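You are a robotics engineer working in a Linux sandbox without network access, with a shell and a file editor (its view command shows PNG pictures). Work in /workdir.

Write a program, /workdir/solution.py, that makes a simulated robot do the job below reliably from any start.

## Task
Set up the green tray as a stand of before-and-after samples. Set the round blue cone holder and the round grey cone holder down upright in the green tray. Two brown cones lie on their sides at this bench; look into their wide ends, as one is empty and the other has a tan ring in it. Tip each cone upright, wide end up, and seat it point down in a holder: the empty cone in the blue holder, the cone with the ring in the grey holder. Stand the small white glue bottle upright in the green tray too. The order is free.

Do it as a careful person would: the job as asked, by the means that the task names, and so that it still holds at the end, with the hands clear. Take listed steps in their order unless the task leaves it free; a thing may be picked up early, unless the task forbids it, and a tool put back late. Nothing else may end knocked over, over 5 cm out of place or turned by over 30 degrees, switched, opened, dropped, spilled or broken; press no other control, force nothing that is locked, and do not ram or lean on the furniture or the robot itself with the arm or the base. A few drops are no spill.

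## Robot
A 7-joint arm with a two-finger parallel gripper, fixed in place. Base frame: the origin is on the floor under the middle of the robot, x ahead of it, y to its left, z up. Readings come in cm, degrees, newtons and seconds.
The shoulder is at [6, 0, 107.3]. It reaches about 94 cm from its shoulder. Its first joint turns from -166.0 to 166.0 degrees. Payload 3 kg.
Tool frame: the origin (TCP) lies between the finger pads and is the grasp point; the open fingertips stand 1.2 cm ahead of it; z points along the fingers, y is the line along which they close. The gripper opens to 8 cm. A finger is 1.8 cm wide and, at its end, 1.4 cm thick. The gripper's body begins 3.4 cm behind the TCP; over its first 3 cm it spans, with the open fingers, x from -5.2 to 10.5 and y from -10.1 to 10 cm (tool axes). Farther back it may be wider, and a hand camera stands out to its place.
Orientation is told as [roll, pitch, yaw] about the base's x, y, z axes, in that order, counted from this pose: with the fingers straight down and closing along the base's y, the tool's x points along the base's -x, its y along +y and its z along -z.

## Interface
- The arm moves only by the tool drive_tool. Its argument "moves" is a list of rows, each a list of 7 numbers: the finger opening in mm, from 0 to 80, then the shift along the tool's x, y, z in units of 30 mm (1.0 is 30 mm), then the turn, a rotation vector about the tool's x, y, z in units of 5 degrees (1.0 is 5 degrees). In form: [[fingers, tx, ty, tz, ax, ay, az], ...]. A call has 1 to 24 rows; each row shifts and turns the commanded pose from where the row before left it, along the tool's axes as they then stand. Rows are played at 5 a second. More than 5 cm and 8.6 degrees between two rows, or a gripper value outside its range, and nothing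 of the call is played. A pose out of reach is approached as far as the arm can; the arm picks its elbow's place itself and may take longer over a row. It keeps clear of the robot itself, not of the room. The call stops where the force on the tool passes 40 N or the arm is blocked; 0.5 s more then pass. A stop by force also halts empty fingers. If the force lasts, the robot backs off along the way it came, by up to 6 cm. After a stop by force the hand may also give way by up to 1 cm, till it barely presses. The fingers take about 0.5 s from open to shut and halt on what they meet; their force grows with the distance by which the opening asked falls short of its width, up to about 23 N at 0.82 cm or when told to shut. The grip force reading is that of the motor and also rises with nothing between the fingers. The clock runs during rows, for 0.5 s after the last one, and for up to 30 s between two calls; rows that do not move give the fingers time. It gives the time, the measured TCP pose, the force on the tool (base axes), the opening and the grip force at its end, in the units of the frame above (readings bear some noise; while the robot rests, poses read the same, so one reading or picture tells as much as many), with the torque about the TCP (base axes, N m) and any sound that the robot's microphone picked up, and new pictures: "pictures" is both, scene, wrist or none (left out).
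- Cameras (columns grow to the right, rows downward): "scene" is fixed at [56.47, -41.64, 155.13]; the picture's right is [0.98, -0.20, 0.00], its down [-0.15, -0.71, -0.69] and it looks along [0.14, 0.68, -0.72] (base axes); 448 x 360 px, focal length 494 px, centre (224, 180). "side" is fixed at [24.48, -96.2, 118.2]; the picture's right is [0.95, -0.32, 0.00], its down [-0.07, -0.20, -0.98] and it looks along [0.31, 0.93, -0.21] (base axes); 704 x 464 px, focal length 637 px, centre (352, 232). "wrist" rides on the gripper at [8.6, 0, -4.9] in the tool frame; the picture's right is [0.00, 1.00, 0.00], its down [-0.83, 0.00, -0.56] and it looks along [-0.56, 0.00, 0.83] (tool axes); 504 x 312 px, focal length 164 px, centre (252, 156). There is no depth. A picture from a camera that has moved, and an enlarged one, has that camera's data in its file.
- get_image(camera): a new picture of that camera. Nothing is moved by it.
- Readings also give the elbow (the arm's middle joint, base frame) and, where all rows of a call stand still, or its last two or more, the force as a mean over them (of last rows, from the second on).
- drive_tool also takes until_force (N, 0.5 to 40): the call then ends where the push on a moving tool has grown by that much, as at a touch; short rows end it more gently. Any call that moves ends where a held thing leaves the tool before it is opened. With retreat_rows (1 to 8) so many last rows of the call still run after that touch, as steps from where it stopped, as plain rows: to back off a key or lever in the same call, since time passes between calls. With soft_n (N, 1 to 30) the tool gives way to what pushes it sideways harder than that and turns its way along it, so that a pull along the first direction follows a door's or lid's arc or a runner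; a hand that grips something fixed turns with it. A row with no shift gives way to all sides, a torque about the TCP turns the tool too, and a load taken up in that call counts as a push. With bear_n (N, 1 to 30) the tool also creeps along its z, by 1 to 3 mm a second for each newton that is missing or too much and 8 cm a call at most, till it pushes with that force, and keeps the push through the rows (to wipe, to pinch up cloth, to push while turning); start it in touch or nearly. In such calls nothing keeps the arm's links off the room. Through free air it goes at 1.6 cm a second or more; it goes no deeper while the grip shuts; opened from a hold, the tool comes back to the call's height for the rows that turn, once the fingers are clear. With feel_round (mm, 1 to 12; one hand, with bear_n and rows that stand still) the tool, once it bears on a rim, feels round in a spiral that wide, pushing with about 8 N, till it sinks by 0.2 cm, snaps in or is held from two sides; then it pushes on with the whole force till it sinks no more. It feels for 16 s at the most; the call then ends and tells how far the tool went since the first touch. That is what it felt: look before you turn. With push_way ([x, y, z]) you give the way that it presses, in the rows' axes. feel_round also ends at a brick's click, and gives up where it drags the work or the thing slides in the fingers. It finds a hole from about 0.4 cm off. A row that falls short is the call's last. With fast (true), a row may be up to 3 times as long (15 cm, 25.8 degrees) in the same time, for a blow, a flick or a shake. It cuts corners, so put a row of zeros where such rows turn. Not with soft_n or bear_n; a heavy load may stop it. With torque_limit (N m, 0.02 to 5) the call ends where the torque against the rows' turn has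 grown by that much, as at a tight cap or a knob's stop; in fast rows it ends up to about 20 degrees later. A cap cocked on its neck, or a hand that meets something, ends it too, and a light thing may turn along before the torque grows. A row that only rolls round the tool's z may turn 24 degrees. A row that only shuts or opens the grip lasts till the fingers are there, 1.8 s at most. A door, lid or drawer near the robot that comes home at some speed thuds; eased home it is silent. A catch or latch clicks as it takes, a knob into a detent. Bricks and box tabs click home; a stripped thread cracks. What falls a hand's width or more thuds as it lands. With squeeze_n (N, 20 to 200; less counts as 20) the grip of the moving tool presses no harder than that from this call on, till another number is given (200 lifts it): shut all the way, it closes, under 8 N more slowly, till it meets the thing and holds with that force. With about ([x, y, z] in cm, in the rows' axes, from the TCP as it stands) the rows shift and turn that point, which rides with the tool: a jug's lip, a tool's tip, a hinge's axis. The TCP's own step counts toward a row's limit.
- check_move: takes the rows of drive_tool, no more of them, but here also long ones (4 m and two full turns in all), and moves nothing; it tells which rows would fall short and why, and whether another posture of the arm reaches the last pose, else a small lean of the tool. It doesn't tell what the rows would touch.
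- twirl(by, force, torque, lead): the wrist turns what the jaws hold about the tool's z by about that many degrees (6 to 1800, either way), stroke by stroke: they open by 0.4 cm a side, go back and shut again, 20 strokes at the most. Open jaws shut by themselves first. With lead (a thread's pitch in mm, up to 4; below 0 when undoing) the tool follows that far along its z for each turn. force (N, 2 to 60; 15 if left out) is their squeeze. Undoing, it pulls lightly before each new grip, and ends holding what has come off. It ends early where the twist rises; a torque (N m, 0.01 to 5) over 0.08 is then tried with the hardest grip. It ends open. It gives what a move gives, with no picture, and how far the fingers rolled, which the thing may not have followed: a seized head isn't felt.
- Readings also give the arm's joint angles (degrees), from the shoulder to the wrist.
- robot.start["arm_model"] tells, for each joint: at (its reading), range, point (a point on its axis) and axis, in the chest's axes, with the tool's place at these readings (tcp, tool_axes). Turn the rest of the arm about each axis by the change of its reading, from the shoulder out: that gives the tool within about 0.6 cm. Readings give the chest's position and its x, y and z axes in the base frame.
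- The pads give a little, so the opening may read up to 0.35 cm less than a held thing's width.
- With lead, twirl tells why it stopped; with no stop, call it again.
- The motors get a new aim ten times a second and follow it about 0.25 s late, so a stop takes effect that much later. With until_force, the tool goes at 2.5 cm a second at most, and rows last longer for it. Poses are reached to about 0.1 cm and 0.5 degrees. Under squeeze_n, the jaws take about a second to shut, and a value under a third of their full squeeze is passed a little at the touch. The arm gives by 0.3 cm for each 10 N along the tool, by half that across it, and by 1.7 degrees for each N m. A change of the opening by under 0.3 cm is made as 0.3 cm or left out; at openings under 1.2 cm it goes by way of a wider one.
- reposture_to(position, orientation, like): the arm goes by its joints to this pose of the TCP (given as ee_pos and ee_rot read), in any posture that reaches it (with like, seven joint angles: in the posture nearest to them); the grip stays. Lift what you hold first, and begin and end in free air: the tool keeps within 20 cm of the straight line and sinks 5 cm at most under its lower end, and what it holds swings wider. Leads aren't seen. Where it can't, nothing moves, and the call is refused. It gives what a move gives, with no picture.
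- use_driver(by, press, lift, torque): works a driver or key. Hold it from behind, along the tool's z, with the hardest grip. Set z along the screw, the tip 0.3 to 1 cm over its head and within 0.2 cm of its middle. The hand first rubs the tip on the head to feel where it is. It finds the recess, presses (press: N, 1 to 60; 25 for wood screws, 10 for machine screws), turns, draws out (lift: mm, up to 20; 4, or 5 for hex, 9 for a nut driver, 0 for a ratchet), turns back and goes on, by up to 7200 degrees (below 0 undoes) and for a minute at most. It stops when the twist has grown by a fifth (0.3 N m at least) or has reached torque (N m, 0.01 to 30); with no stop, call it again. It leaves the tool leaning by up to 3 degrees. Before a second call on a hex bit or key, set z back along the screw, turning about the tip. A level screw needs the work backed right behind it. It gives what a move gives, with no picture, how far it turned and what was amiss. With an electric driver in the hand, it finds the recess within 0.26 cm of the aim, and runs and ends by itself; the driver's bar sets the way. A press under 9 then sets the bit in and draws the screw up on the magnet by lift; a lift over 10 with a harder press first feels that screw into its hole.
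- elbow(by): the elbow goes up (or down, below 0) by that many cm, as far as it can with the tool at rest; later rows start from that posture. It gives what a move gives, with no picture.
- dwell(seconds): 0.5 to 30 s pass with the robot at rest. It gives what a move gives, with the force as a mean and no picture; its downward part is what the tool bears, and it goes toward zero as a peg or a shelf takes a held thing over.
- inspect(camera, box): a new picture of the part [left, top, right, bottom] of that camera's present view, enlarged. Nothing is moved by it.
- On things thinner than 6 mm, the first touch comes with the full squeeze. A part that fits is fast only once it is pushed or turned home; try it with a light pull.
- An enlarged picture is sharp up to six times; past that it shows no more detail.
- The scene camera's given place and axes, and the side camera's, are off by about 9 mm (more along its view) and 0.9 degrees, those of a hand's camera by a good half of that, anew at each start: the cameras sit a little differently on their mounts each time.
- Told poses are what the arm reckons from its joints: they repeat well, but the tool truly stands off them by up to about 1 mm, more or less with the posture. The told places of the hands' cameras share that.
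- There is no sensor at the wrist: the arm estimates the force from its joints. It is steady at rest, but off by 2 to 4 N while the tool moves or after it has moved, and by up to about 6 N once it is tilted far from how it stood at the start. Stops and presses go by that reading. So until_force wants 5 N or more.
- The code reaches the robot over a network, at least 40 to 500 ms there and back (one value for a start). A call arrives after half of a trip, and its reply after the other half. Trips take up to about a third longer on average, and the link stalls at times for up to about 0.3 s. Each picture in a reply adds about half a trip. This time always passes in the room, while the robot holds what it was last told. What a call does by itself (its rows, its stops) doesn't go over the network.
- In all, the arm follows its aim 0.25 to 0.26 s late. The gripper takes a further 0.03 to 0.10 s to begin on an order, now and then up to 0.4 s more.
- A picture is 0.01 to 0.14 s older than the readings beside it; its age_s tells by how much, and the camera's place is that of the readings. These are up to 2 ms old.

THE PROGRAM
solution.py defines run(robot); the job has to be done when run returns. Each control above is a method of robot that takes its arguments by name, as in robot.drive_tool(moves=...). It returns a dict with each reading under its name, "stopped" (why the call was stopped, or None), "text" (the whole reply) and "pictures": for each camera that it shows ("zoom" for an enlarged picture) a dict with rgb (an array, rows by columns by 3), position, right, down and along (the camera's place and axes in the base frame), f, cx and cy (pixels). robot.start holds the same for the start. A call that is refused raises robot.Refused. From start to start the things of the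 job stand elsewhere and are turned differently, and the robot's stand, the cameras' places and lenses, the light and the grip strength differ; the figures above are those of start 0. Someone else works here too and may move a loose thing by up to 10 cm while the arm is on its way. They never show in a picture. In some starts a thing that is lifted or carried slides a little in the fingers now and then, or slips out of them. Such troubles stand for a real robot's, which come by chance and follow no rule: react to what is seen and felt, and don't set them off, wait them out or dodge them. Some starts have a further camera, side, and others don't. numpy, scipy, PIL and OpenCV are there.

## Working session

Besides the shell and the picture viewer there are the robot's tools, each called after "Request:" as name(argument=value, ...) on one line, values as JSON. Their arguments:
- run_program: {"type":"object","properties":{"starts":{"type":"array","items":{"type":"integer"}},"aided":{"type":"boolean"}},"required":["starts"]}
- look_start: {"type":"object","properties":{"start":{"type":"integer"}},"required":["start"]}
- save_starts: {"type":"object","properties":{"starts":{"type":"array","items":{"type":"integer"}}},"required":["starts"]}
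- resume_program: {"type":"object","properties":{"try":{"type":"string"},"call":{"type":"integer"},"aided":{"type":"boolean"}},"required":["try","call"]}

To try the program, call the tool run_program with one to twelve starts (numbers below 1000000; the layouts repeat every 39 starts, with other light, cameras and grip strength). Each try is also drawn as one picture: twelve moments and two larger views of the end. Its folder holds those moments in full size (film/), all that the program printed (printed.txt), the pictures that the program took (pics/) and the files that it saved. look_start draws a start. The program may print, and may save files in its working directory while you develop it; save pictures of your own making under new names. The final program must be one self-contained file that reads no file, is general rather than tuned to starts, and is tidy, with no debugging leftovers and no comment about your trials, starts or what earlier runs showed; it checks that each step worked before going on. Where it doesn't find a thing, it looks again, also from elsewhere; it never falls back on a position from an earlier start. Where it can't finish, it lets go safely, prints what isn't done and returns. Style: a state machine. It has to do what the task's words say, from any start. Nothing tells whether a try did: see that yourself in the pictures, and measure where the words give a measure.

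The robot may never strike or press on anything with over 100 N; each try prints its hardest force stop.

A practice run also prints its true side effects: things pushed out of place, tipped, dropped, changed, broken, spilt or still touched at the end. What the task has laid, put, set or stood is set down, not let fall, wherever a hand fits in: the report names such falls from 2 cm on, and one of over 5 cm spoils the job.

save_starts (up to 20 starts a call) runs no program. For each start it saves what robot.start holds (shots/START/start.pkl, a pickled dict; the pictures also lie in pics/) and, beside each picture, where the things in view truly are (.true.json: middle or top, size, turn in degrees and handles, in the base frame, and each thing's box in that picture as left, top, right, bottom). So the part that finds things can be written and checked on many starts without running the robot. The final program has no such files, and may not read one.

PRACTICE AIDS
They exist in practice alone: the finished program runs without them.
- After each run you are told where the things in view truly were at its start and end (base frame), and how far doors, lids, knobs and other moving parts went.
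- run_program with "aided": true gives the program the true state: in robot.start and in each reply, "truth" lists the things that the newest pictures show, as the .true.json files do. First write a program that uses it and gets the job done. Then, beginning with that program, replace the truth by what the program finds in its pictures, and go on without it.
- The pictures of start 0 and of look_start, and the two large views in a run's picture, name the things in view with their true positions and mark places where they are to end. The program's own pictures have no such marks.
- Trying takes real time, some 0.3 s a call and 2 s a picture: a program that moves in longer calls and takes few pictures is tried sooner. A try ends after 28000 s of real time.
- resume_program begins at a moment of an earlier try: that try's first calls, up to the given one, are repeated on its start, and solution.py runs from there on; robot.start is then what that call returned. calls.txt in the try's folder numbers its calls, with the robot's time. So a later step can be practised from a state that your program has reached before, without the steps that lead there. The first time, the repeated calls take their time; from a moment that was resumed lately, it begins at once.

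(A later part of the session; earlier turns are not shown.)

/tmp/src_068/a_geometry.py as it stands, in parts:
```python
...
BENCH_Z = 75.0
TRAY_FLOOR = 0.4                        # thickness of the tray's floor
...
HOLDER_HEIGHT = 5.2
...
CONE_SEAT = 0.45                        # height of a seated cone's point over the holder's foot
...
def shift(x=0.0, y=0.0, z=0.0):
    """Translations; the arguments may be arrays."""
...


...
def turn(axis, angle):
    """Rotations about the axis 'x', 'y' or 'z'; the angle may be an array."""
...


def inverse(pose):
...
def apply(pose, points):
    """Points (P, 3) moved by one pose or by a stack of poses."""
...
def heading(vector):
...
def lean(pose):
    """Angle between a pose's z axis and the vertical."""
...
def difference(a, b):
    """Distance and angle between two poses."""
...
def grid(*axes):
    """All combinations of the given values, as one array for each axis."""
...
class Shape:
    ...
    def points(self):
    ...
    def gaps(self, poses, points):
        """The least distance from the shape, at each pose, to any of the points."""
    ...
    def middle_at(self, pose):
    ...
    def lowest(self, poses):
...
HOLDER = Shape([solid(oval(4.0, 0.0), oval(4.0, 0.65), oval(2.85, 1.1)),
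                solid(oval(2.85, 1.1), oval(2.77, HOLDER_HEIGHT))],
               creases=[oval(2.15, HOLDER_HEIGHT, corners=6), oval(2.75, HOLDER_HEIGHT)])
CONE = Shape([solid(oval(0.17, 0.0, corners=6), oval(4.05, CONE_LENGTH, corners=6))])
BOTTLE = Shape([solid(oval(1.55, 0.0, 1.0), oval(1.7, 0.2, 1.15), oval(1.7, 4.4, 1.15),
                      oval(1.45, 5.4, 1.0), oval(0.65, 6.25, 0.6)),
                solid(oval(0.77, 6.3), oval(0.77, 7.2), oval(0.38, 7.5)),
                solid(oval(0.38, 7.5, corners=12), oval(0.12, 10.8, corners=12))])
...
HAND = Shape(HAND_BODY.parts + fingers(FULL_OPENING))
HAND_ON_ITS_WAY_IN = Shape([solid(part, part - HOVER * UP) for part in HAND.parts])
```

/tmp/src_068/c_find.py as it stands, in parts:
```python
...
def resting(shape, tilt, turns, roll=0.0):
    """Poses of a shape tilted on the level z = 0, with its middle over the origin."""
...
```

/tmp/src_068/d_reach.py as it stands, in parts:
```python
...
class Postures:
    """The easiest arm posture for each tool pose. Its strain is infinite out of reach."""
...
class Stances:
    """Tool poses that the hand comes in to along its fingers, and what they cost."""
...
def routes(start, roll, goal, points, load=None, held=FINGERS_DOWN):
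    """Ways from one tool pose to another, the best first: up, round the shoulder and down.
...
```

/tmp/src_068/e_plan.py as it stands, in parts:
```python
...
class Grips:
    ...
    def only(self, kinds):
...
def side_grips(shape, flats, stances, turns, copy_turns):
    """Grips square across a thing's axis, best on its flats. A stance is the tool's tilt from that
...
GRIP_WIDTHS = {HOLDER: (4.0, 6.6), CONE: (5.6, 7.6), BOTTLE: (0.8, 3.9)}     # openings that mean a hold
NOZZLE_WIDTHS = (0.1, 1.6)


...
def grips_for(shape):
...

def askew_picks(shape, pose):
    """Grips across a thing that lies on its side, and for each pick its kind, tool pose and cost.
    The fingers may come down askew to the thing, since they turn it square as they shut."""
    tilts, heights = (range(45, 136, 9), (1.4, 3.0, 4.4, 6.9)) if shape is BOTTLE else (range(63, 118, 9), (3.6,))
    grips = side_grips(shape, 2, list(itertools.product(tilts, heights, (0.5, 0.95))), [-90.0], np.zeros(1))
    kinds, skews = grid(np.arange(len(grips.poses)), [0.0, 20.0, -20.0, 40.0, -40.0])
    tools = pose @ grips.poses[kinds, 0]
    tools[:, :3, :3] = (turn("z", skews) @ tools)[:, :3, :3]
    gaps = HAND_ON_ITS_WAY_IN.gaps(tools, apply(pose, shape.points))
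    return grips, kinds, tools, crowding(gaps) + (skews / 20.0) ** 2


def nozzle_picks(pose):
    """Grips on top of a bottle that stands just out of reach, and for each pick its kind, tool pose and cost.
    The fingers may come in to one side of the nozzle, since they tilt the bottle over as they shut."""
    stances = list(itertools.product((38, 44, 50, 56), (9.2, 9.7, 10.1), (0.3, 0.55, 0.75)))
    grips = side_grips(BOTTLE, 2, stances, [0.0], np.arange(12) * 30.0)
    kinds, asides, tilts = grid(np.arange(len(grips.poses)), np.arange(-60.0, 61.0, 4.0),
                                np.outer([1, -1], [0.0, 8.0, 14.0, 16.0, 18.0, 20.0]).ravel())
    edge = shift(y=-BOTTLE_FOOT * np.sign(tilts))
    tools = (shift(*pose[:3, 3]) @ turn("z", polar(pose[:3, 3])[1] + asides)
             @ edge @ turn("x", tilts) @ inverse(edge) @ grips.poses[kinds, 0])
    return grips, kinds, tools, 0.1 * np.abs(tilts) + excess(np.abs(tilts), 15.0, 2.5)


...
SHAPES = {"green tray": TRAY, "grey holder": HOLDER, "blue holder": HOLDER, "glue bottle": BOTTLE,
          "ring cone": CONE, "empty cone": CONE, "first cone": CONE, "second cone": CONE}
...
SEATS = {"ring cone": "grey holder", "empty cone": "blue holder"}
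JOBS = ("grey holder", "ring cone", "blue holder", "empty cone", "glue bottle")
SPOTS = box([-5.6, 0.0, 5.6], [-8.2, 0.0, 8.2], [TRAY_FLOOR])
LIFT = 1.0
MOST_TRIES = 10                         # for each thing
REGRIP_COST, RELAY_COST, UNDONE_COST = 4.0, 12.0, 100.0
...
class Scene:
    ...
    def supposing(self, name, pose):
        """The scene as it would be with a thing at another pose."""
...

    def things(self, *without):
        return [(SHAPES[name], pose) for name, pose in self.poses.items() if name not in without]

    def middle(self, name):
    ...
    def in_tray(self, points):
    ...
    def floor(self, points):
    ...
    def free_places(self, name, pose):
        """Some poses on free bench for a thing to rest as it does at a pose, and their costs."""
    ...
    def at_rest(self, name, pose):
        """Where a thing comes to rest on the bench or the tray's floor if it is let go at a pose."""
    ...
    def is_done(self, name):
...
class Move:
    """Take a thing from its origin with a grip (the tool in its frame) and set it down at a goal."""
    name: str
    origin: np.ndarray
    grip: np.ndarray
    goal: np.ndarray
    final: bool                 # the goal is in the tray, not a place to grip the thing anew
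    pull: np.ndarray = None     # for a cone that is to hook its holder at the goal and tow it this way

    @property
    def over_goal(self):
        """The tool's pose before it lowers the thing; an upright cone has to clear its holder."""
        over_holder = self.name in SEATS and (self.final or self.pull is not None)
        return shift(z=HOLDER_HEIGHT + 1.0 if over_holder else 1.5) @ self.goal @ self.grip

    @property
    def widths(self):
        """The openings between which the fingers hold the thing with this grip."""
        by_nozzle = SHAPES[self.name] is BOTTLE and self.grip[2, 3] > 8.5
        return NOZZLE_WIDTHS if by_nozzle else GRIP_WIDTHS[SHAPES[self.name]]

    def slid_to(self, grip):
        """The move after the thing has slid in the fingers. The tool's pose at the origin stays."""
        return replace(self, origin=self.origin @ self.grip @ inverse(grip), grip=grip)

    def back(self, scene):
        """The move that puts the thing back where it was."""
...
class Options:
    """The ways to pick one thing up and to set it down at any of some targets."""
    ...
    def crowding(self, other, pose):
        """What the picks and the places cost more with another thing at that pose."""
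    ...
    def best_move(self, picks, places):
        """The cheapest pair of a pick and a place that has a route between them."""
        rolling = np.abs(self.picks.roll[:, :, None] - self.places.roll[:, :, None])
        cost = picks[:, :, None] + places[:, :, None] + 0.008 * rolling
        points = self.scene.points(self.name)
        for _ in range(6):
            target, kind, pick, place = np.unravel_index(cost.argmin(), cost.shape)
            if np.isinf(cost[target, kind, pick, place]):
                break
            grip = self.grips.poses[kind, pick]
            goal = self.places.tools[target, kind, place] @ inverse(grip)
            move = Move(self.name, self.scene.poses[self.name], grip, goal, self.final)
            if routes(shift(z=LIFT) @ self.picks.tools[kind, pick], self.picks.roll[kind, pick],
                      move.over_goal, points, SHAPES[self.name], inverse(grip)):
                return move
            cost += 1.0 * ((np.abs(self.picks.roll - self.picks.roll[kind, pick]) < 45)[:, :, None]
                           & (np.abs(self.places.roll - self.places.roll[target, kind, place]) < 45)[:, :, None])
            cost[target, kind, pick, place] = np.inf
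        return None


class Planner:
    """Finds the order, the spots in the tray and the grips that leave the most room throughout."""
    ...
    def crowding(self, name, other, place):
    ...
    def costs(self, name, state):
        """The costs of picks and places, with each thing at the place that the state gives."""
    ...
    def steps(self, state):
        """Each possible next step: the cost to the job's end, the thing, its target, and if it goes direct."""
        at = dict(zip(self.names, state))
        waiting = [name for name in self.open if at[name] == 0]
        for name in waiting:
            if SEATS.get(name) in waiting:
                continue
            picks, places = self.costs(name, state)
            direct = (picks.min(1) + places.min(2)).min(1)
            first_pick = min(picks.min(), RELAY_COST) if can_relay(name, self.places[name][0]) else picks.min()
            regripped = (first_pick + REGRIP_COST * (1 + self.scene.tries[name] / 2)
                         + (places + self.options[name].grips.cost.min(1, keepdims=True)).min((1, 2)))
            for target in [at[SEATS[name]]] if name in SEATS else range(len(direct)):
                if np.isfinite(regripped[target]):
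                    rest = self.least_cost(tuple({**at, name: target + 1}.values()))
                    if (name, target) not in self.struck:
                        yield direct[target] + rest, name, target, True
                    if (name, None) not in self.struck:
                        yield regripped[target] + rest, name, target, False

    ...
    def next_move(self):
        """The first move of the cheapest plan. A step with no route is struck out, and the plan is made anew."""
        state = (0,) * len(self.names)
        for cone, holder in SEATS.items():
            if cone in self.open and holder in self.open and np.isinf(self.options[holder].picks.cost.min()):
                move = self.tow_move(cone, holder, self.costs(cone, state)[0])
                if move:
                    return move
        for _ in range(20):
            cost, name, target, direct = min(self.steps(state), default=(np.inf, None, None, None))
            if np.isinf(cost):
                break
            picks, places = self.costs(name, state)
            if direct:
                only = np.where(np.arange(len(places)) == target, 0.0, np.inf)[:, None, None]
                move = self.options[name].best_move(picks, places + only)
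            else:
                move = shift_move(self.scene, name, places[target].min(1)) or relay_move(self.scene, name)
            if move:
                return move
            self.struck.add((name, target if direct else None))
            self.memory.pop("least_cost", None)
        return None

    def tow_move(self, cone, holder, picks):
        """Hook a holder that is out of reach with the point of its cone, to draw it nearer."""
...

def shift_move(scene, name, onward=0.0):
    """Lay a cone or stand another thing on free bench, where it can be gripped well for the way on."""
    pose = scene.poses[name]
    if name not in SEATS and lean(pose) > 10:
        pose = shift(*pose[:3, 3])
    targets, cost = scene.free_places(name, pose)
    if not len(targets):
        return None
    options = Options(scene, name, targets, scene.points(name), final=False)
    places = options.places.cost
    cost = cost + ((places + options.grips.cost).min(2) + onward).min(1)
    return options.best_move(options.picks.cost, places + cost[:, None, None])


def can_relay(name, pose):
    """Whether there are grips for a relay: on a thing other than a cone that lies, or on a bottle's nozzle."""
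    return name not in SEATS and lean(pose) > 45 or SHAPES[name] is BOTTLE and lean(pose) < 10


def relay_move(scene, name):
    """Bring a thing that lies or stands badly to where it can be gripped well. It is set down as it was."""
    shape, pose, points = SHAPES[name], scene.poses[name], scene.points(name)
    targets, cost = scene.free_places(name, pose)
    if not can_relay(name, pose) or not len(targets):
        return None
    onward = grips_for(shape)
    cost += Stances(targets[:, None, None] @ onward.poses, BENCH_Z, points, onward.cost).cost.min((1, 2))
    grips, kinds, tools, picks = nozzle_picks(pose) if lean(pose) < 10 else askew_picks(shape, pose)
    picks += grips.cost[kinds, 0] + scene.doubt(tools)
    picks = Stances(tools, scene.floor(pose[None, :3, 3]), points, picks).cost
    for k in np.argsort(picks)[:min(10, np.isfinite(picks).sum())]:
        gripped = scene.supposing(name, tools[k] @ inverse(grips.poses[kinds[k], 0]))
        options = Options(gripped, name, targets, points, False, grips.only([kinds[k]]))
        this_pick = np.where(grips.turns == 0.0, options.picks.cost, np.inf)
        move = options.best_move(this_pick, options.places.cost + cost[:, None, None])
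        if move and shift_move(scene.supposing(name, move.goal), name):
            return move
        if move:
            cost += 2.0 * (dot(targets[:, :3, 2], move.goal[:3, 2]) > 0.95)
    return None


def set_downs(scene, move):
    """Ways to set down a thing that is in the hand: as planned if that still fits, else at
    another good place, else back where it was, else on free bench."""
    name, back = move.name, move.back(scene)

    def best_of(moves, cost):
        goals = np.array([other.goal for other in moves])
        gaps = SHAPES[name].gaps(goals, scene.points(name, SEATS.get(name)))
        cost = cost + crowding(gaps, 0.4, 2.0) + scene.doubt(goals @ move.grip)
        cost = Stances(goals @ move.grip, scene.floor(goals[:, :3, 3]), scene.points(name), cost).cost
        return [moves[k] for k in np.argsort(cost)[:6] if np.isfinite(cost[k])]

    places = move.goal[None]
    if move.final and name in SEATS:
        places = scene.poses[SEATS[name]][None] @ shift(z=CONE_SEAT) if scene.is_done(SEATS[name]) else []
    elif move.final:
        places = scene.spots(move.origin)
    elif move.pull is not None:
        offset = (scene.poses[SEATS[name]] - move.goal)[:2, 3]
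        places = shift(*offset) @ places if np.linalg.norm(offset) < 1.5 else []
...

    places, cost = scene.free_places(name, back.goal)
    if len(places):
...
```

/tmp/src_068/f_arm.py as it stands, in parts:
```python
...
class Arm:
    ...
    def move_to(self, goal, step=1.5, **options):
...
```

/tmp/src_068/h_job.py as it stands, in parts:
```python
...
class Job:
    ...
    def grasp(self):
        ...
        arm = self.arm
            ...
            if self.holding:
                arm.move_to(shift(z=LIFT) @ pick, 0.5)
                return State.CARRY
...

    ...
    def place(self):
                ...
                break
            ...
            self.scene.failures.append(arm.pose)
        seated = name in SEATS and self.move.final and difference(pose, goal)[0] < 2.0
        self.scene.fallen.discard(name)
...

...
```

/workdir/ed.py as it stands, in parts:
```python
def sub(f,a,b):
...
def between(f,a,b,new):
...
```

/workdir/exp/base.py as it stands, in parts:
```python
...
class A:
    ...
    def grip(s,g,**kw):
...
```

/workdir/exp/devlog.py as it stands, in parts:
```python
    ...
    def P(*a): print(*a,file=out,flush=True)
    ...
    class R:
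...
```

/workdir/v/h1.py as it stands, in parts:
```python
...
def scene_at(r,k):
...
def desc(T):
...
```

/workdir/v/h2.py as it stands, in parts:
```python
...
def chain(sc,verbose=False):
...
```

View /tmp/a.png

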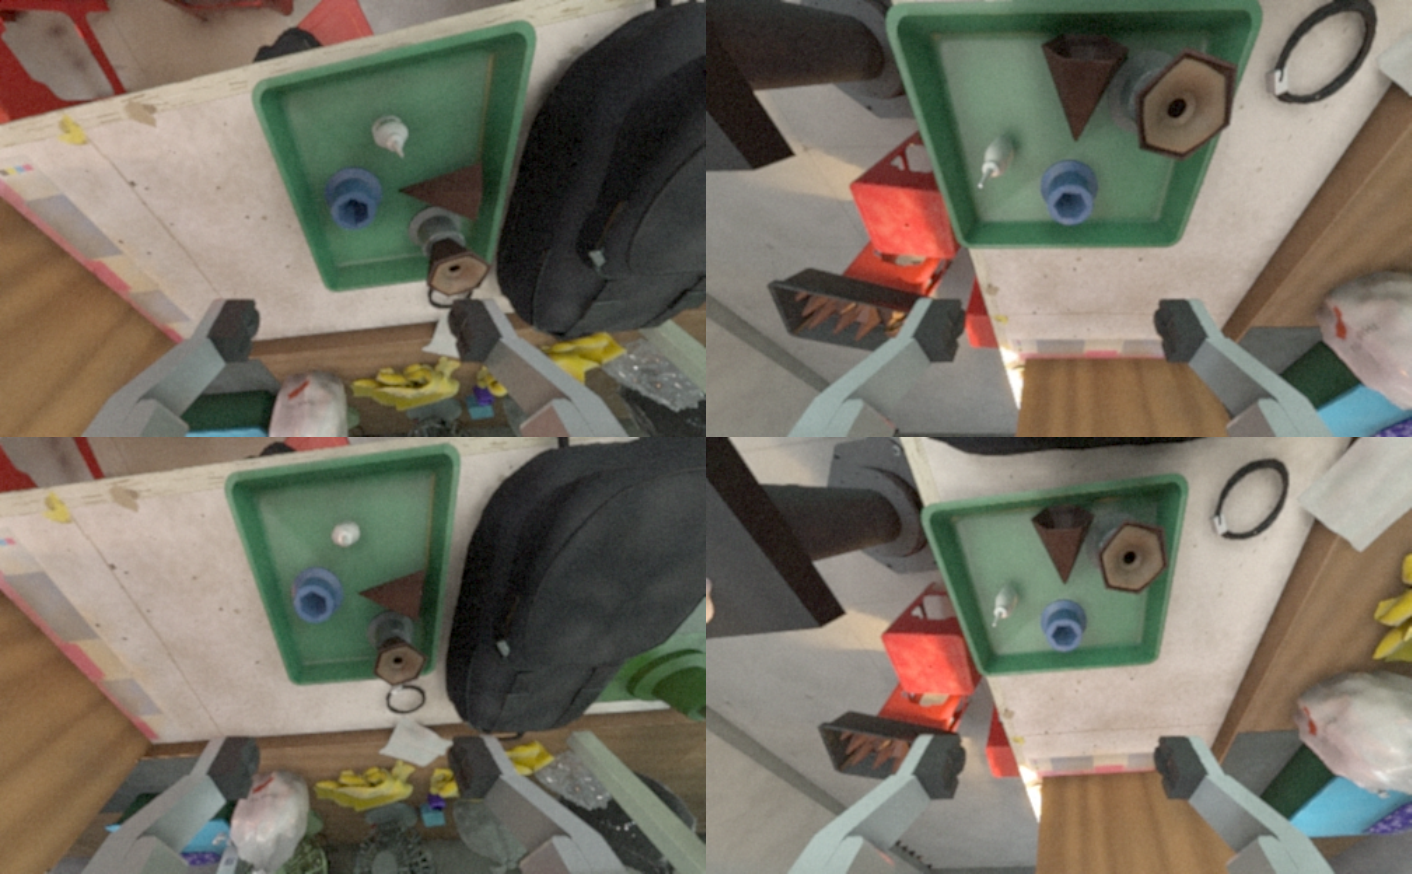

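```bash
cd /workdir && cat > /tmp/e2.py <<'E'
from ed import *
sub('e_plan.py','''    def things(self, *without):''','''    def lacking(self, names):
        """The scene as it would be without some things."""
        scene = copy.copy(self)
        scene.poses = {name: pose for name, pose in self.poses.items() if name not in names}
        return scene

    def things(self, *without):''')
between('e_plan.py','''    @property
    def over_goal(self):''','''    @property
    def widths''','''    def over(self, pose, height):
        """The tool's pose with the thing raised over a pose; a cone that stands has to clear its holder."""
        stands = self.name in SEATS and lean(pose) < 55
        return shift(z=HOLDER_HEIGHT + 1.0 if stands else height) @ pose @ self.grip

    @property
    def over_origin(self):
        return self.over(self.origin, 1.0)

    @property
    def over_goal(self):
        return self.over(self.goal, 1.5)

''')
sub('e_plan.py','LIFT = 1.0\n','')
sub('e_plan.py','''            if routes(shift(z=LIFT) @ self.picks.tools[kind, pick], self.picks.roll[kind, pick],
                      move.over_goal, points, SHAPES[self.name], inverse(grip)):
''','''            if routes(move.over_origin, self.picks.roll[kind, pick], move.over_goal,
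                      points, SHAPES[self.name], inverse(grip)):
''')
sub('e_plan.py','''    if name not in SEATS and lean(pose) > 10:
        pose = shift(*pose[:3, 3])
''','''    if name in SEATS:
        pose = scene.at_rest(name, pose)
    elif lean(pose) > 10:
        pose = shift(*pose[:3, 3])
''')
sub('e_plan.py','move = shift_move(self.scene, name, places[target].min(1)) or relay_move(self.scene, name)','move = aside_move(self.scene, name, places[target].min(1))')
sub('e_plan.py','def shift_move(scene, name, onward=0.0):','def shift_move(scene, name, onward=0.0):')
sub('e_plan.py','''def set_downs(scene, move):''','''def aside_move(scene, name, onward=0.0):
    return shift_move(scene, name, onward) or relay_move(scene, name)


def in_the_way(scene, name):
    """The things that have to leave the tray again before the hand can get at a thing, cones before holders."""
    others = [other for other in JOBS if scene.is_done(other)]
    if not aside_move(scene.lacking(others), name):
        return []
    for other in others:
        fewer = [kept for kept in others if kept != other]
        if SEATS.get(other) not in others and aside_move(scene.lacking(fewer), name):
            others = fewer
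    return others[::-1]


def set_downs(scene, move):''')
sub('e_plan.py','places, cost = scene.free_places(name, back.goal)','places, cost = scene.free_places(name, scene.at_rest(name, back.goal))')
sub('h_job.py','arm.move_to(shift(z=LIFT) @ pick, 0.5)','arm.move_to(self.move.over_origin, 0.5)')
sub('h_job.py','seated = name in SEATS and self.move.final and difference(pose, goal)[0] < 2.0','seated = name in SEATS and lean(goal) < 7 and difference(pose, goal)[0] < 2.0')
E
PYTHONPATH=. python /tmp/e2.py; bash mk.sh; cat > v/r1.py <<'E'
from h2 import *
def mid(name,c,R):
    sh=SHAPES[name]; return shift(*c)@R@shift(*-sh.middle)
def s415():
    sc=scene_at('063:1025',40); P=sc.poses
    P['blue holder']=shift(18.6,66,75.4)@turn('z',145); P['grey holder']=shift(7.2,74.2,75.4)@turn('z',15)
    P['ring cone']=P['grey holder']@shift(z=CONE_SEAT); P['glue bottle']=shift(13,57.8,75.4)@turn('z',4)
    P['empty cone']=shift(7.6,67,75.4)@resting(CONE,71.,172+90.)
    return sc
if __name__=='__main__':
    sc=s415(); print(sc.middle('empty cone'),heading(sc.poses['empty cone'][:3,2]),[n for n in JOBS if sc.is_done(n)])
    t=time.time(); print(Planner(sc).next_move(),time.time()-t)
    o=in_the_way(sc,'empty cone'); print(o,time.time()-t)
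    for n in o+['empty cone']:
        m=aside_move(sc,n); print(n,m and (desc(m.origin@m.grip),desc(m.goal@m.grip),lean(m.goal))); sc.poses[n]=m.goal
    print(chain(sc,True))
E
export OMP_NUM_THREADS=1 OPENBLAS_NUM_THREADS=1; cd v && python r1.py; nproc
```

```text
[ 7.6  67.   77.15] 172.0 ['grey holder', 'ring cone', 'blue holder', 'glue bottle']
None 0.48715758323669434
[] 0.9664225578308105
empty cone None
1Traceback (most recent call last):
  File "/workdir/v/r1.py", line 15, in <module>
    m=aside_move(sc,n); print(n,m and (desc(m.origin@m.grip),desc(m.goal@m.grip),lean(m.goal))); sc.poses[n]=m.goal
                                                                                                             ^^^^^^
AttributeError: 'NoneType' object has no attribute 'goal'
```

```bash
cd /workdir/v && export OMP_NUM_THREADS=1 OPENBLAS_NUM_THREADS=1 && cat > r2.py <<'E'
from r1 import *
sc=s415(); p=sc.poses['empty cone']; g=grips_for(CONE); tools=p@g.poses; low=HAND.lowest(tools)-75.4
st=Postures(tools.reshape(-1,4,4)).strain.reshape(low.shape)
G={k:HAND_ON_ITS_WAY_IN.gaps(tools.reshape(-1,4,4),v).reshape(low.shape) for k,v in dict(fur=sc.furniture,**{n[:4]:apply(q,SHAPES[n].points) for n,q in sc.poses.items() if n!='empty cone'}).items()}
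for i,j in zip(*np.where((low>0.25)&np.isfinite(g.cost))):
    print('t%.0f'%(180-lean(g.poses[i,j])),desc(tools[i,j]),tools[i,j,:3,3],tools[i,j,:3,0],'low %.1f strain %.1f'%(low[i,j],st[i,j]),{k:round(float(v[i,j]),1) for k,v in G.items()})
f=sc.furniture; b=f[(f[:,0]<5)&(abs(f[:,1]-67)<6)]; print([(z,b[abs(b[:,2]-z)<0.8,0].max(initial=-99)) for z in np.arange(75.5,93,1.5)])
E
python r2.py
```

```text
t24 r67.1 a93 z79.8 tilt51 to-85 [ 3.06 67.05 79.77] [ 0.57 -0.54  0.62] low 0.7 strain 0.6 {'fur': -4.3, 'gree': -0.7, 'blue': 3.0, 'grey': 0.7, 'glue': 3.0, 'ring': 0.4}
t24 r68.3 a92 z79.8 tilt51 to-116 [ 3.23 68.2  79.77] [0.7  0.36 0.62] low 0.7 strain 0.3 {'fur': -4.3, 'gree': -1.4, 'blue': 3.0, 'grey': 0.3, 'glue': 3.0, 'ring': 0.7}
t32 r67.1 a92 z79.8 tilt45 to-78 [ 3.09 67.03 79.79] [ 0.67 -0.52  0.52] low 0.7 strain 0.6 {'fur': -4.0, 'gree': -0.7, 'blue': 3.0, 'grey': 0.5, 'glue': 3.0, 'ring': 0.4}
t32 r68.3 a92 z79.8 tilt45 to-122 [ 3.25 68.22 79.79] [0.79 0.32 0.52] low 0.7 strain 0.2 {'fur': -4.3, 'gree': -1.8, 'blue': 3.0, 'grey': 0.3, 'glue': 3.0, 'ring': 0.3}
t32 r67.1 a92 z79.8 tilt45 to-78 [ 3.09 67.03 79.79] [-0.67  0.52 -0.52] low 0.7 strain 1.0 {'fur': -4.2, 'gree': -0.7, 'blue': 3.0, 'grey': 0.6, 'glue': 3.0, 'ring': 0.4}
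t32 r68.3 a92 z79.8 tilt45 to-122 [ 3.25 68.22 79.79] [-0.79 -0.32 -0.52] low 0.7 strain 0.4 {'fur': -3.8, 'gree': -1.9, 'blue': 3.0, 'grey': 0.3, 'glue': 3.0, 'ring': -0.5}
t40 r67.1 a92 z79.8 tilt39 to-70 [ 3.12 67.01 79.81] [ 0.76 -0.49  0.42] low 0.7 strain 0.6 {'fur': -3.4, 'gree': -0.7, 'blue': 3.0, 'grey': 0.8, 'glue': 3.0, 'ring': 0.4}
t40 r68.3 a92 z79.8 tilt39 to-131 [ 3.29 68.23 79.81] [0.87 0.26 0.42] low 0.7 strain 0.3 {'fur': -3.6, 'gree': -1.8, 'blue': 3.0, 'grey': 0.2, 'glue': 3.0, 'ring': 0.3}
t40 r67.1 a92 z79.8 tilt39 to-70 [ 3.12 67.01 79.81] [-0.76  0.49 -0.42] low 0.7 strain 1.0 {'fur': -4.0, 'gree': -0.7, 'blue': 3.0, 'grey': 0.8, 'glue': 3.0, 'ring': 0.4}
t40 r68.3 a92 z79.8 tilt39 to-131 [ 3.29 68.23 79.81] [-0.87 -0.26 -0.42] low 0.7 strain 0.3 {'fur': -3.5, 'gree': -1.9, 'blue': 3.0, 'grey': 0.3, 'glue': 3.0, 'ring': -0.8}
t48 r67.1 a92 z79.8 tilt34 to-59 [ 3.15 66.99 79.82] [ 0.84 -0.46  0.31] low 0.7 strain 0.6 {'fur': -3.0, 'gree': -0.6, 'blue': 3.0, 'grey': 0.8, 'glue': 2.8, 'ring': 0.4}
t48 r68.3 a92 z79.8 tilt34 to-142 [ 3.32 68.24 79.82] [0.93 0.21 0.31] low 0.7 strain 0.2 {'fur': -3.7, 'gree': -1.8, 'blue': 3.0, 'grey': 0.3, 'glue': 3.0, 'ring': -0.2}
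t48 r67.1 a92 z79.8 tilt34 to-59 [ 3.15 66.99 79.82] [-0.84  0.46 -0.31] low 0.7 strain 0.9 {'fur': -3.6, 'gree': -0.7, 'blue': 3.0, 'grey': 0.8, 'glue': 3.0, 'ring': 0.4}
t48 r68.3 a92 z79.8 tilt34 to-142 [ 3.32 68.24 79.82] [-0.93 -0.21 -0.31] low 0.7 strain 0.4 {'fur': -3.0, 'gree': -1.8, 'blue': 3.0, 'grey': 0.3, 'glue': 3.0, 'ring': -1.3}
t55 r67.0 a92 z79.8 tilt31 to-48 [ 3.18 66.98 79.83] [ 0.89 -0.41  0.2 ] low 0.7 strain 0.6 {'fur': -2.6, 'gree': -0.9, 'blue': 3.0, 'grey': 0.8, 'glue': 2.2, 'ring': 0.4}
t55 r68.3 a92 z79.8 tilt31 to-153 [ 3.35 68.24 79.83] [0.97 0.15 0.2 ] low 0.7 strain 0.1 {'fur': -3.0, 'gree': -1.1, 'blue': 3.0, 'grey': 0.3, 'glue': 3.0, 'ring': -0.7}
t55 r67.0 a92 z79.8 tilt31 to-48 [ 3.18 66.98 79.83] [-0.89  0.41 -0.2 ] low 0.7 strain 0.9 {'fur': -3.0, 'gree': -0.8, 'blue': 3.0, 'grey': 0.8, 'glue': 3.0, 'ring': 0.5}
t55 r68.3 a92 z79.8 tilt31 to-153 [ 3.35 68.24 79.83] [-0.97 -0.15 -0.2 ] low 0.7 strain 0.4 {'fur': -2.7, 'gree': -1.2, 'blue': 3.0, 'grey': 0.3, 'glue': 3.0, 'ring': -1.5}
t62 r67.0 a92 z79.8 tilt29 to-34 [ 3.21 66.96 79.83] [ 0.93 -0.37  0.1 ] low 0.8 strain 0.6 {'fur': -1.4, 'gree': -1.1, 'blue': 3.0, 'grey': 0.8, 'glue': 1.5, 'ring': 0.4}
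t62 r68.3 a92 z79.8 tilt29 to-166 [ 3.39 68.25 79.83] [0.99 0.1  0.1 ] low 0.8 strain 0.2 {'fur': -2.2, 'gree': -0.6, 'blue': 3.0, 'grey': 0.0, 'glue': 3.0, 'ring': -1.7}
t62 r67.0 a92 z79.8 tilt29 to-34 [ 3.21 66.96 79.83] [-0.93  0.37 -0.1 ] low 0.8 strain 1.0 {'fur': -1.3, 'gree': -1.2, 'blue': 3.0, 'grey': 0.8, 'glue': 3.0, 'ring': 0.4}
t62 r68.3 a92 z79.8 tilt29 to-166 [ 3.39 68.25 79.83] [-0.99 -0.1  -0.1 ] low 0.8 strain 0.3 {'fur': -2.1, 'gree': -0.5, 'blue': 3.0, 'grey': -0.1, 'glue': 3.0, 'ring': -1.6}
t71 r67.0 a92 z79.8 tilt28 to-15 [ 3.25 66.95 79.84] [ 0.95 -0.3  -0.04] low 0.8 strain 0.3 {'fur': -0.5, 'gree': -1.6, 'blue': 3.0, 'grey': 0.6, 'glue': 0.5, 'ring': 0.1}
t71 r68.3 a92 z79.8 tilt28 to175 [ 3.43 68.25 79.84] [ 1.    0.02 -0.04] low 0.8 strain 0.3 {'fur': -1.2, 'gree': 0.0, 'blue': 3.0, 'grey': -0.7, 'glue': 3.0, 'ring': -2.6}
t71 r67.0 a92 z79.8 tilt28 to-15 [ 3.25 66.95 79.84] [-0.95  0.3   0.04] low 0.8 strain 0.6 {'fur': -1.3, 'gree': -1.5, 'blue': 3.0, 'grey': 0.7, 'glue': 3.0, 'ring': 0.0}
t71 r68.3 a92 z79.8 tilt28 to175 [ 3.43 68.25 79.84] [-1.   -0.02  0.04] low 0.8 strain 0.3 {'fur': -0.8, 'gree': 0.2, 'blue': 3.0, 'grey': -0.6, 'glue': 3.0, 'ring': -2.6}
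[(np.float64(75.5), np.float64(-0.5)), (np.float64(77.0), np.float64(-0.5)), (np.float64(78.5), np.float64(-0.5)), (np.float64(80.0), np.float64(-0.5)), (np.float64(81.5), np.float64(-0.5)), (np.float64(83.0), np.float64(-0.5)), (np.float64(84.5), np.float64(-0.5)), (np.float64(86.0), np.float64(-0.5)), (np.float64(87.5), np.float64(-0.5)), (np.float64(89.0), np.float64(-0.5)), (np.float64(90.5), np.float64(-0.5)), (np.float64(92.0), np.float64(-99.0))]
```

```bash
cd /workdir && ls exp; grep -l -i "slipped" runs/0[3-6]*/printed.txt | wc -l; ls runs/0[3-6]*/printed.txt | wc -l; cat runs/0[3-6]*/printed.txt | grep slipped | sort | uniq -c; cd v && export OMP_NUM_THREADS=1 OPENBLAS_NUM_THREADS=1 && cat > r3.py <<'E'
from r1 import *
import pickle
runs=['063:1025','063:1083','063:1111','063:1002','053:396','053:400','052:395','052:393','053:404','052:388']
def final_scene(r):
    d=RUN(r); sc=scene_at(r,len(d['log'])-1); return sc
def samples(name,N,seed=0):
    rng=np.random.default_rng(seed); out=[]
    for r in runs:
        sc0=final_scene(r)
        if not all(sc0.is_done(n) for n in JOBS): continue
        k=0
        while k<N:
            sc=sc0.lacking([name]); sh=SHAPES[name]
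            if name in SEATS.values():
                c=[c for c,h in SEATS.items() if h==name][0]
                sc.poses[c]=[x for x in RUN(r)['log'] if c in x['poses']][0]['poses'][c]
                if sc.in_tray(sc.poses[c][None,:3,3])[0] and CONE.gaps(sc.poses[c][None],sc.points(c,'green tray'))[0]<0.3: break
            xy=rng.uniform([-12,-14],[12,14]); 
            rest=resting(sh,{CONE:71.,BOTTLE:90.,HOLDER:105.}[sh],rng.uniform(0,360))
            p=sc.poses['green tray']@shift(*xy,TRAY_FLOOR)@rest
            if not sc.in_tray(apply(p,sh.corners)).all() or sh.gaps(p[None],sc.points())[0]<-0.05: continue
            sc.poses[name]=p; out.append((r,sc)); k+=1
    return out
if __name__=='__main__':
    for name in sys.argv[1:]:
        res=Counter(); t=time.time()
        for r,sc in samples(name,6):
            if Planner(sc).next_move(): k='plan'
            elif in_the_way(sc,name): k='room'
            else: k='none'
            res[k]+=1
        print(name,res,time.time()-t)
E
timeout 550 python r3.py 'empty cone' 'glue bottle' 'blue holder'
```

```text
aided1.py
base.py
cal.py
devlog.py
e1.py
e2.py
e3.py
e4.py
e5.py
forcetow.py
resume.py
topple.py
towtest.py
x1.py
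26
149
     11 The blue holder slipped out of the fingers.
      3 The empty cone slipped out of the fingers.
     13 The glue bottle slipped out of the fingers.
      8 The grey holder slipped out of the fingers.
      2 The ring cone slipped out of the fingers.
```

```bash
cd /workdir/v && export OMP_NUM_THREADS=1 OPENBLAS_NUM_THREADS=1 && cat > r4.py <<'E'
from r3 import *
for r in runs:
    t=time.time(); sc=final_scene(r); print(r,[sc.is_done(n) for n in JOBS],len(sc.furniture),time.time()-t,flush=True)
t=time.time(); S=samples('empty cone',2); print(len(S),time.time()-t,flush=True)
for r,sc in S[:8]:
    t=time.time(); m=Planner(sc).next_move(); print(r,bool(m),time.time()-t,flush=True)
E
timeout 200 python r4.py
```

```text
063:1025 [True, True, True, True, True] 2880 0.02803826332092285
063:1083 [False, False, True, True, True] 3138 0.0263521671295166
063:1111 [True, True, True, True, True] 2668 0.026387691497802734
063:1002 [True, True, True, True, True] 3355 0.02390909194946289
053:396 [True, True, True, True, True] 2870 0.02520155906677246
053:400 [True, True, True, True, True] 2639 0.03386735916137695
052:395 [True, True, True, True, True] 2600 0.02090311050415039
052:393 [True, True, True, True, True] 3624 0.019321441650390625
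053:404 [True, True, True, True, True] 2849 0.021132469177246094
052:388 [True, True, True, True, True] 2899 0.018388986587524414
18 0.36553335189819336
063:1025 False 0.33542609214782715
063:1025 False 0.02267599105834961
063:1111 False 0.018889427185058594
063:1111 False 0.018664121627807617
063:1002 False 0.021411895751953125
063:1002 False 0.020901918411254883
053:396 False 0.015794038772583008
053:396 False 0.018422365188598633
```

```bash
cd /workdir/v && export OMP_NUM_THREADS=1 OPENBLAS_NUM_THREADS=1 && cat > r4.py <<'E'
from r3 import *
S=samples('empty cone',4)
for r,sc in S:
    t=time.time(); m=Planner(sc).next_move(); p=sc.poses['empty cone']; L=inverse(sc.poses['green tray'])@p
    o=None if m else in_the_way(sc,'empty cone')
    print(r,bool(m),o,CONE.middle_at(L),'%.0f'%heading(L[:3,2]),'%.1f'%(time.time()-t),flush=True)
E
timeout 300 python r4.py
```

```text
063:1025 False [] [-4.81 -2.16  2.15] -80 0.8
063:1025 False [] [5.32 0.71 2.15] 22 0.5
063:1025 False [] [-3.74 -1.95  2.15] -102 0.4
063:1025 False [] [-5.08  2.41  2.15] 109 0.4
063:1111 False ['glue bottle', 'ring cone', 'grey holder'] [ 8.96 -0.78  2.15] -121 1.4
063:1111 False [] [ 3.22 -0.1   2.15] -31 0.4
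063:1111 False [] [ 7.4  -0.31  2.15] -94 0.4
063:1111 False [] [ 8.25 -2.13  2.15] -97 0.3
063:1002 False [] [ 4.71 -4.82  2.15] -27 0.6
063:1002 False [] [-3.47  3.85  2.15] 153 0.6
063:1002 False ['glue bottle', 'blue holder'] [-8.34 -8.42  2.15] 66 3.2
063:1002 False [] [-5.26  6.46  2.15] 115 0.8
053:396 False ['glue bottle', 'ring cone'] [-8.02  8.6   2.15] -82 1.5
053:396 False ['glue bottle', 'blue holder', 'ring cone'] [-7.61 -2.22  2.15] 46 2.1
053:396 False ['glue bottle'] [ 7.35 -1.37  2.15] -134 2.4
053:396 False ['blue holder'] [-8.32 -7.68  2.15] 73 2.3
053:400 False [] [-2.76 -9.13  2.15] -176 0.4
053:400 False ['glue bottle', 'ring cone'] [5.54 1.85 2.15] -98 2.1
053:400 True None [-0.72 -4.88  2.15] 174 0.2
053:400 True None [-6.25 -6.42  2.15] 45 0.2
052:395 False [] [-0.49  1.37  2.15] 16 0.4
052:395 False [] [ 3.03 -0.09  2.15] -23 0.4
052:395 False ['glue bottle'] [-0.59  2.31  2.15] -173 2.5
052:395 False [] [-1.44  4.38  2.15] -85 0.4
052:393 False ['glue bottle', 'blue holder'] [4.95 5.06 2.15] -174 2.8
052:393 False [] [-0.19  4.81  2.15] 44 0.5
052:393 False ['blue holder'] [5.81 0.88 2.15] -155 2.8
052:393 False ['blue holder'] [5.42 1.77 2.15] -65 2.8
053:404 False ['blue holder'] [ -7.48 -11.46   2.15] 30 2.8
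053:404 False ['blue holder'] [4.43 2.54 2.15] 148 2.6
053:404 False [] [-5.56 -7.97  2.15] -145 0.5
053:404 False ['blue holder'] [ 7.97 -0.86  2.15] 110 2.5
052:388 False [] [4.46 7.6  2.15] 53 0.4
052:388 False ['glue bottle'] [ 8.19 -5.97  2.15] 98 2.6
052:388 False ['glue bottle', 'blue holder'] [3.51 6.95 2.15] -72 2.6
052:388 False [] [-5.55 -3.67  2.15] -145 0.6
```

```bash
cd /workdir && cat > /tmp/e3.py <<'E'
from ed import *
between('e_plan.py','def askew_picks(shape, pose):','def nozzle_picks','''def crosswise_picks(shape, pose):
    """Grips across a thing that lies on its side, and for each pick its kind, tool pose and cost.
    The fingers may come down askew to a round thing, since they turn it square as they shut."""
    tilts, heights, skews = CROSSWISE[shape]
    grips = side_grips(shape, 2, list(itertools.product(tilts, heights, (0.5, 0.95))), [-90.0], np.zeros(1))
    kinds, skews = grid(np.arange(len(grips.poses)), skews)
    tools = pose @ grips.poses[kinds, 0]
    tools[:, :3, :3] = (turn("z", skews) @ tools)[:, :3, :3]
    gaps = HAND_ON_ITS_WAY_IN.gaps(tools, apply(pose, shape.points))
    return grips, kinds, tools, crowding(gaps) + (skews / 20.0) ** 2


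''')
sub('e_plan.py','else askew_picks(shape, pose)','else crosswise_picks(shape, pose)')
sub('e_plan.py','''NOZZLE_WIDTHS = (0.1, 1.6)
''','''NOZZLE_WIDTHS, CONE_BODY_WIDTHS = (0.1, 1.6), (3.0, 7.6)
CROSSWISE = {BOTTLE: (range(45, 136, 9), (1.4, 3.0, 4.4, 6.9), range(-40, 41, 20)),    # tilts, heights, skews
             HOLDER: (range(63, 118, 9), (3.6,), range(-40, 41, 20)),
             CONE: (range(71, 126, 9), (3.5, 4.5, 5.5, 6.5), [0])}
''')
between('e_plan.py','''        by_nozzle = SHAPES''','''    def slid_to''','''        shape, height = SHAPES[self.name], self.grip[2, 3]
        if shape is CONE and height < 8.0:
            return CONE_BODY_WIDTHS
        return NOZZLE_WIDTHS if shape is BOTTLE and height > 8.5 else GRIP_WIDTHS[shape]

''')
between('e_plan.py','def can_relay(name, pose):','def relay_move','''def can_relay(name, pose):
    """Whether there are grips for a relay: across a thing that lies, or on the nozzle of a bottle that stands."""
    return lean(pose) > 45 or SHAPES[name] is BOTTLE and lean(pose) < 10


''')
sub('e_plan.py','''            first_pick = min(picks.min(), RELAY_COST) if can_relay(name, self.places[name][0]) else picks.min()
''','''            may_relay = name not in SEATS and can_relay(name, self.places[name][0])
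            first_pick = min(picks.min(), RELAY_COST if may_relay else np.inf)
''')
sub('e_plan.py','''        for cone, holder in SEATS.items():
            if cone in self.open and holder in self.open and np.isinf(self.options[holder].picks.cost.min()):
                move = self.tow_move(cone, holder, self.costs(cone, state)[0])
                if move:
                    return move
''','''        ungrippable = [name for name in self.open if np.isinf(self.options[name].picks.cost.min())]
        for cone, holder in SEATS.items():
            move = relay_move(self.scene, cone) if cone in ungrippable else None
            if not move and cone in self.open and holder in ungrippable:
                move = self.tow_move(cone, holder, self.costs(cone, state)[0])
            if move:
                return move
''')
E
PYTHONPATH=. python /tmp/e3.py; bash mk.sh; cd v;  export OMP_NUM_THREADS=1 OPENBLAS_NUM_THREADS=1; cat > r5.py <<'E'
from r3 import *
sc=s415(); t=time.time(); m=Planner(sc).next_move(); print(m and (desc(m.origin@m.grip),m.grip[:3,3],180-lean(m.grip)),time.time()-t)
o=in_the_way(sc,'empty cone'); print(o,time.time()-t)
if o or m:
    for n in o+['empty cone']:
        m=aside_move(sc,n); print(n,m and (desc(m.origin@m.grip),desc(m.goal@m.grip),lean(m.goal),m.grip[:3,3],180-lean(m.grip))); sc.poses[n]=m.goal
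    print(chain(sc,True))
E
timeout 200 python r5.py; timeout 350 python r4.py
```

```text
None 0.9876096248626709
['ring cone', 'grey holder'] 6.795989274978638
ring cone ('r73.4 a88 z85.9 tilt32 to47', 'r67.1 a61 z79.4 tilt45 to97', np.float64(71.00000000000001), array([ 0.6 , -1.04, 10.04]), np.float64(32.0))
grey holder ('r74.2 a89 z79.1 tilt0 to-44', 'r76.6 a68 z78.7 tilt0 to-23', np.float64(0.0), array([0. , 0. , 3.7]), np.float64(0.0))
empty cone None
063:1025 False ['glue bottle'] [-4.81 -2.16  2.15] -80 7.3
063:1025 False ['glue bottle', 'blue holder', 'ring cone'] [5.32 0.71 2.15] 22 7.7
063:1025 False ['glue bottle'] [-3.74 -1.95  2.15] -102 6.9
063:1025 False ['glue bottle'] [-5.08  2.41  2.15] 109 7.0
063:1111 False ['glue bottle', 'ring cone', 'grey holder'] [ 8.96 -0.78  2.15] -121 1.8
063:1111 False ['ring cone', 'grey holder'] [ 3.22 -0.1   2.15] -31 5.3
063:1111 False [] [ 7.4  -0.31  2.15] -94 0.9
063:1111 False [] [ 8.25 -2.13  2.15] -97 0.8
063:1002 False ['blue holder'] [ 4.71 -4.82  2.15] -27 8.5
063:1002 False ['ring cone', 'grey holder'] [-3.47  3.85  2.15] 153 7.0
063:1002 False ['glue bottle', 'blue holder'] [-8.34 -8.42  2.15] 66 4.5
063:1002 False ['ring cone', 'grey holder'] [-5.26  6.46  2.15] 115 6.7
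053:396 False ['glue bottle', 'ring cone'] [-8.02  8.6   2.15] -82 1.6
053:396 False ['glue bottle', 'blue holder', 'ring cone'] [-7.61 -2.22  2.15] 46 3.6
053:396 False ['glue bottle'] [ 7.35 -1.37  2.15] -134 3.0
053:396 False ['blue holder'] [-8.32 -7.68  2.15] 73 3.0
053:400 False [] [-2.76 -9.13  2.15] -176 1.0
053:400 False ['glue bottle', 'ring cone'] [5.54 1.85 2.15] -98 3.2
053:400 True None [-0.72 -4.88  2.15] 174 0.2
053:400 True None [-6.25 -6.42  2.15] 45 0.1
052:395 False ['glue bottle', 'ring cone', 'grey holder'] [-0.49  1.37  2.15] 16 4.3
052:395 False ['blue holder', 'ring cone', 'grey holder'] [ 3.03 -0.09  2.15] -23 4.4
052:395 False ['glue bottle'] [-0.59  2.31  2.15] -173 3.0
052:395 True None [-1.44  4.38  2.15] -85 1.0
052:393 False ['glue bottle', 'blue holder'] [4.95 5.06 2.15] -174 4.2
052:393 False ['ring cone', 'grey holder'] [-0.19  4.81  2.15] 44 6.0
052:393 False ['blue holder'] [5.81 0.88 2.15] -155 3.7
052:393 False ['glue bottle'] [5.42 1.77 2.15] -65 4.8
053:404 False ['blue holder'] [ -7.48 -11.46   2.15] 30 3.5
053:404 False ['blue holder'] [4.43 2.54 2.15] 148 3.4
053:404 True None [-5.56 -7.97  2.15] -145 1.1
053:404 False ['blue holder'] [ 7.97 -0.86  2.15] 110 3.2
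052:388 False ['ring cone'] [4.46 7.6  2.15] 53 6.4
052:388 False ['glue bottle'] [ 8.19 -5.97  2.15] 98 3.2
052:388 False ['glue bottle', 'blue holder'] [3.51 6.95 2.15] -72 3.5
052:388 False ['glue bottle', 'blue holder', 'ring cone'] [-5.55 -3.67  2.15] -145 5.7Traceback (most recent call last):
  File "/workdir/v/r5.py", line 6, in <module>
    m=aside_move(sc,n); print(n,m and (desc(m.origin@m.grip),desc(m.goal@m.grip),lean(m.goal),m.grip[:3,3],180-lean(m.grip))); sc.poses[n]=m.goal
                                                                                                                                           ^^^^^^
AttributeError: 'NoneType' object has no attribute 'goal'
```

```bash
cd /workdir/v;  export OMP_NUM_THREADS=1 OPENBLAS_NUM_THREADS=1; cat > r6.py <<'E'
from r3 import *
sc=s415()
for n in ['ring cone','grey holder']:
    m=aside_move(sc,n); sc.poses[n]=m.goal; print(n,sc.middle(n))
name='empty cone'; pose=sc.poses[name]; points=sc.points(name)
targets,cost=sc.free_places(name,pose); print(len(targets),cost[:5],np.unique(np.array([CONE.middle_at(t) for t in targets]).round(),axis=0))
onward=grips_for(CONE); c=Stances(targets[:,None,None]@onward.poses,BENCH_Z,points,onward.cost).cost.min((1,2)); print(np.isfinite(c).sum())
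grips,kinds,tools,picks=crosswise_picks(CONE,pose); picks+=grips.cost[kinds,0]
picks=Stances(tools,sc.floor(pose[None,:3,3]),points,picks).cost
for k in np.argsort(picks)[:min(10,np.isfinite(picks).sum())]:
    g=grips.poses[kinds[k],0]; print(desc(tools[k]),g[:3,3],180-lean(g),picks[k])
    o=Options(sc,name,targets,points,False,grips.only([kinds[k]])); print('  places',np.isfinite(o.places.cost[:,0,0]+c).sum(), o.picks.cost)
    m=o.best_move(o.picks.cost,o.places.cost+(cost+c)[:,None,None]); print('  ',m and desc(m.goal@m.grip), m and bool(shift_move(sc.supposing(name,m.goal),name)))
print(sc.bench[ConvexHull(sc.bench).vertices])
E
timeout 200 python r6.py
```

```text
ring cone [34.2  59.2  76.75]
grey holder [34.2 71.2 77.6]
0 [] []
0
r66.8 a87 z77.6 tilt9 to85 [-0.    0.95  3.5 ] 80.0 9.913076966367218
  places 0 [[8.81]]Traceback (most recent call last):
  File "/workdir/v/r6.py", line 13, in <module>
    m=o.best_move(o.picks.cost,o.places.cost+(cost+c)[:,None,None]); print('  ',m and desc(m.goal@m.grip), m and bool(shift_move(sc.supposing(name,m.goal),name)))
  File "/workdir/src/e_plan.py", line 280, in best_move
    target, kind, pick, place = np.unravel_index(cost.argmin(), cost.shape)
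                                                 ~~~~~~~~~~~^^
ValueError: attempt to get argmin of an empty sequence
```

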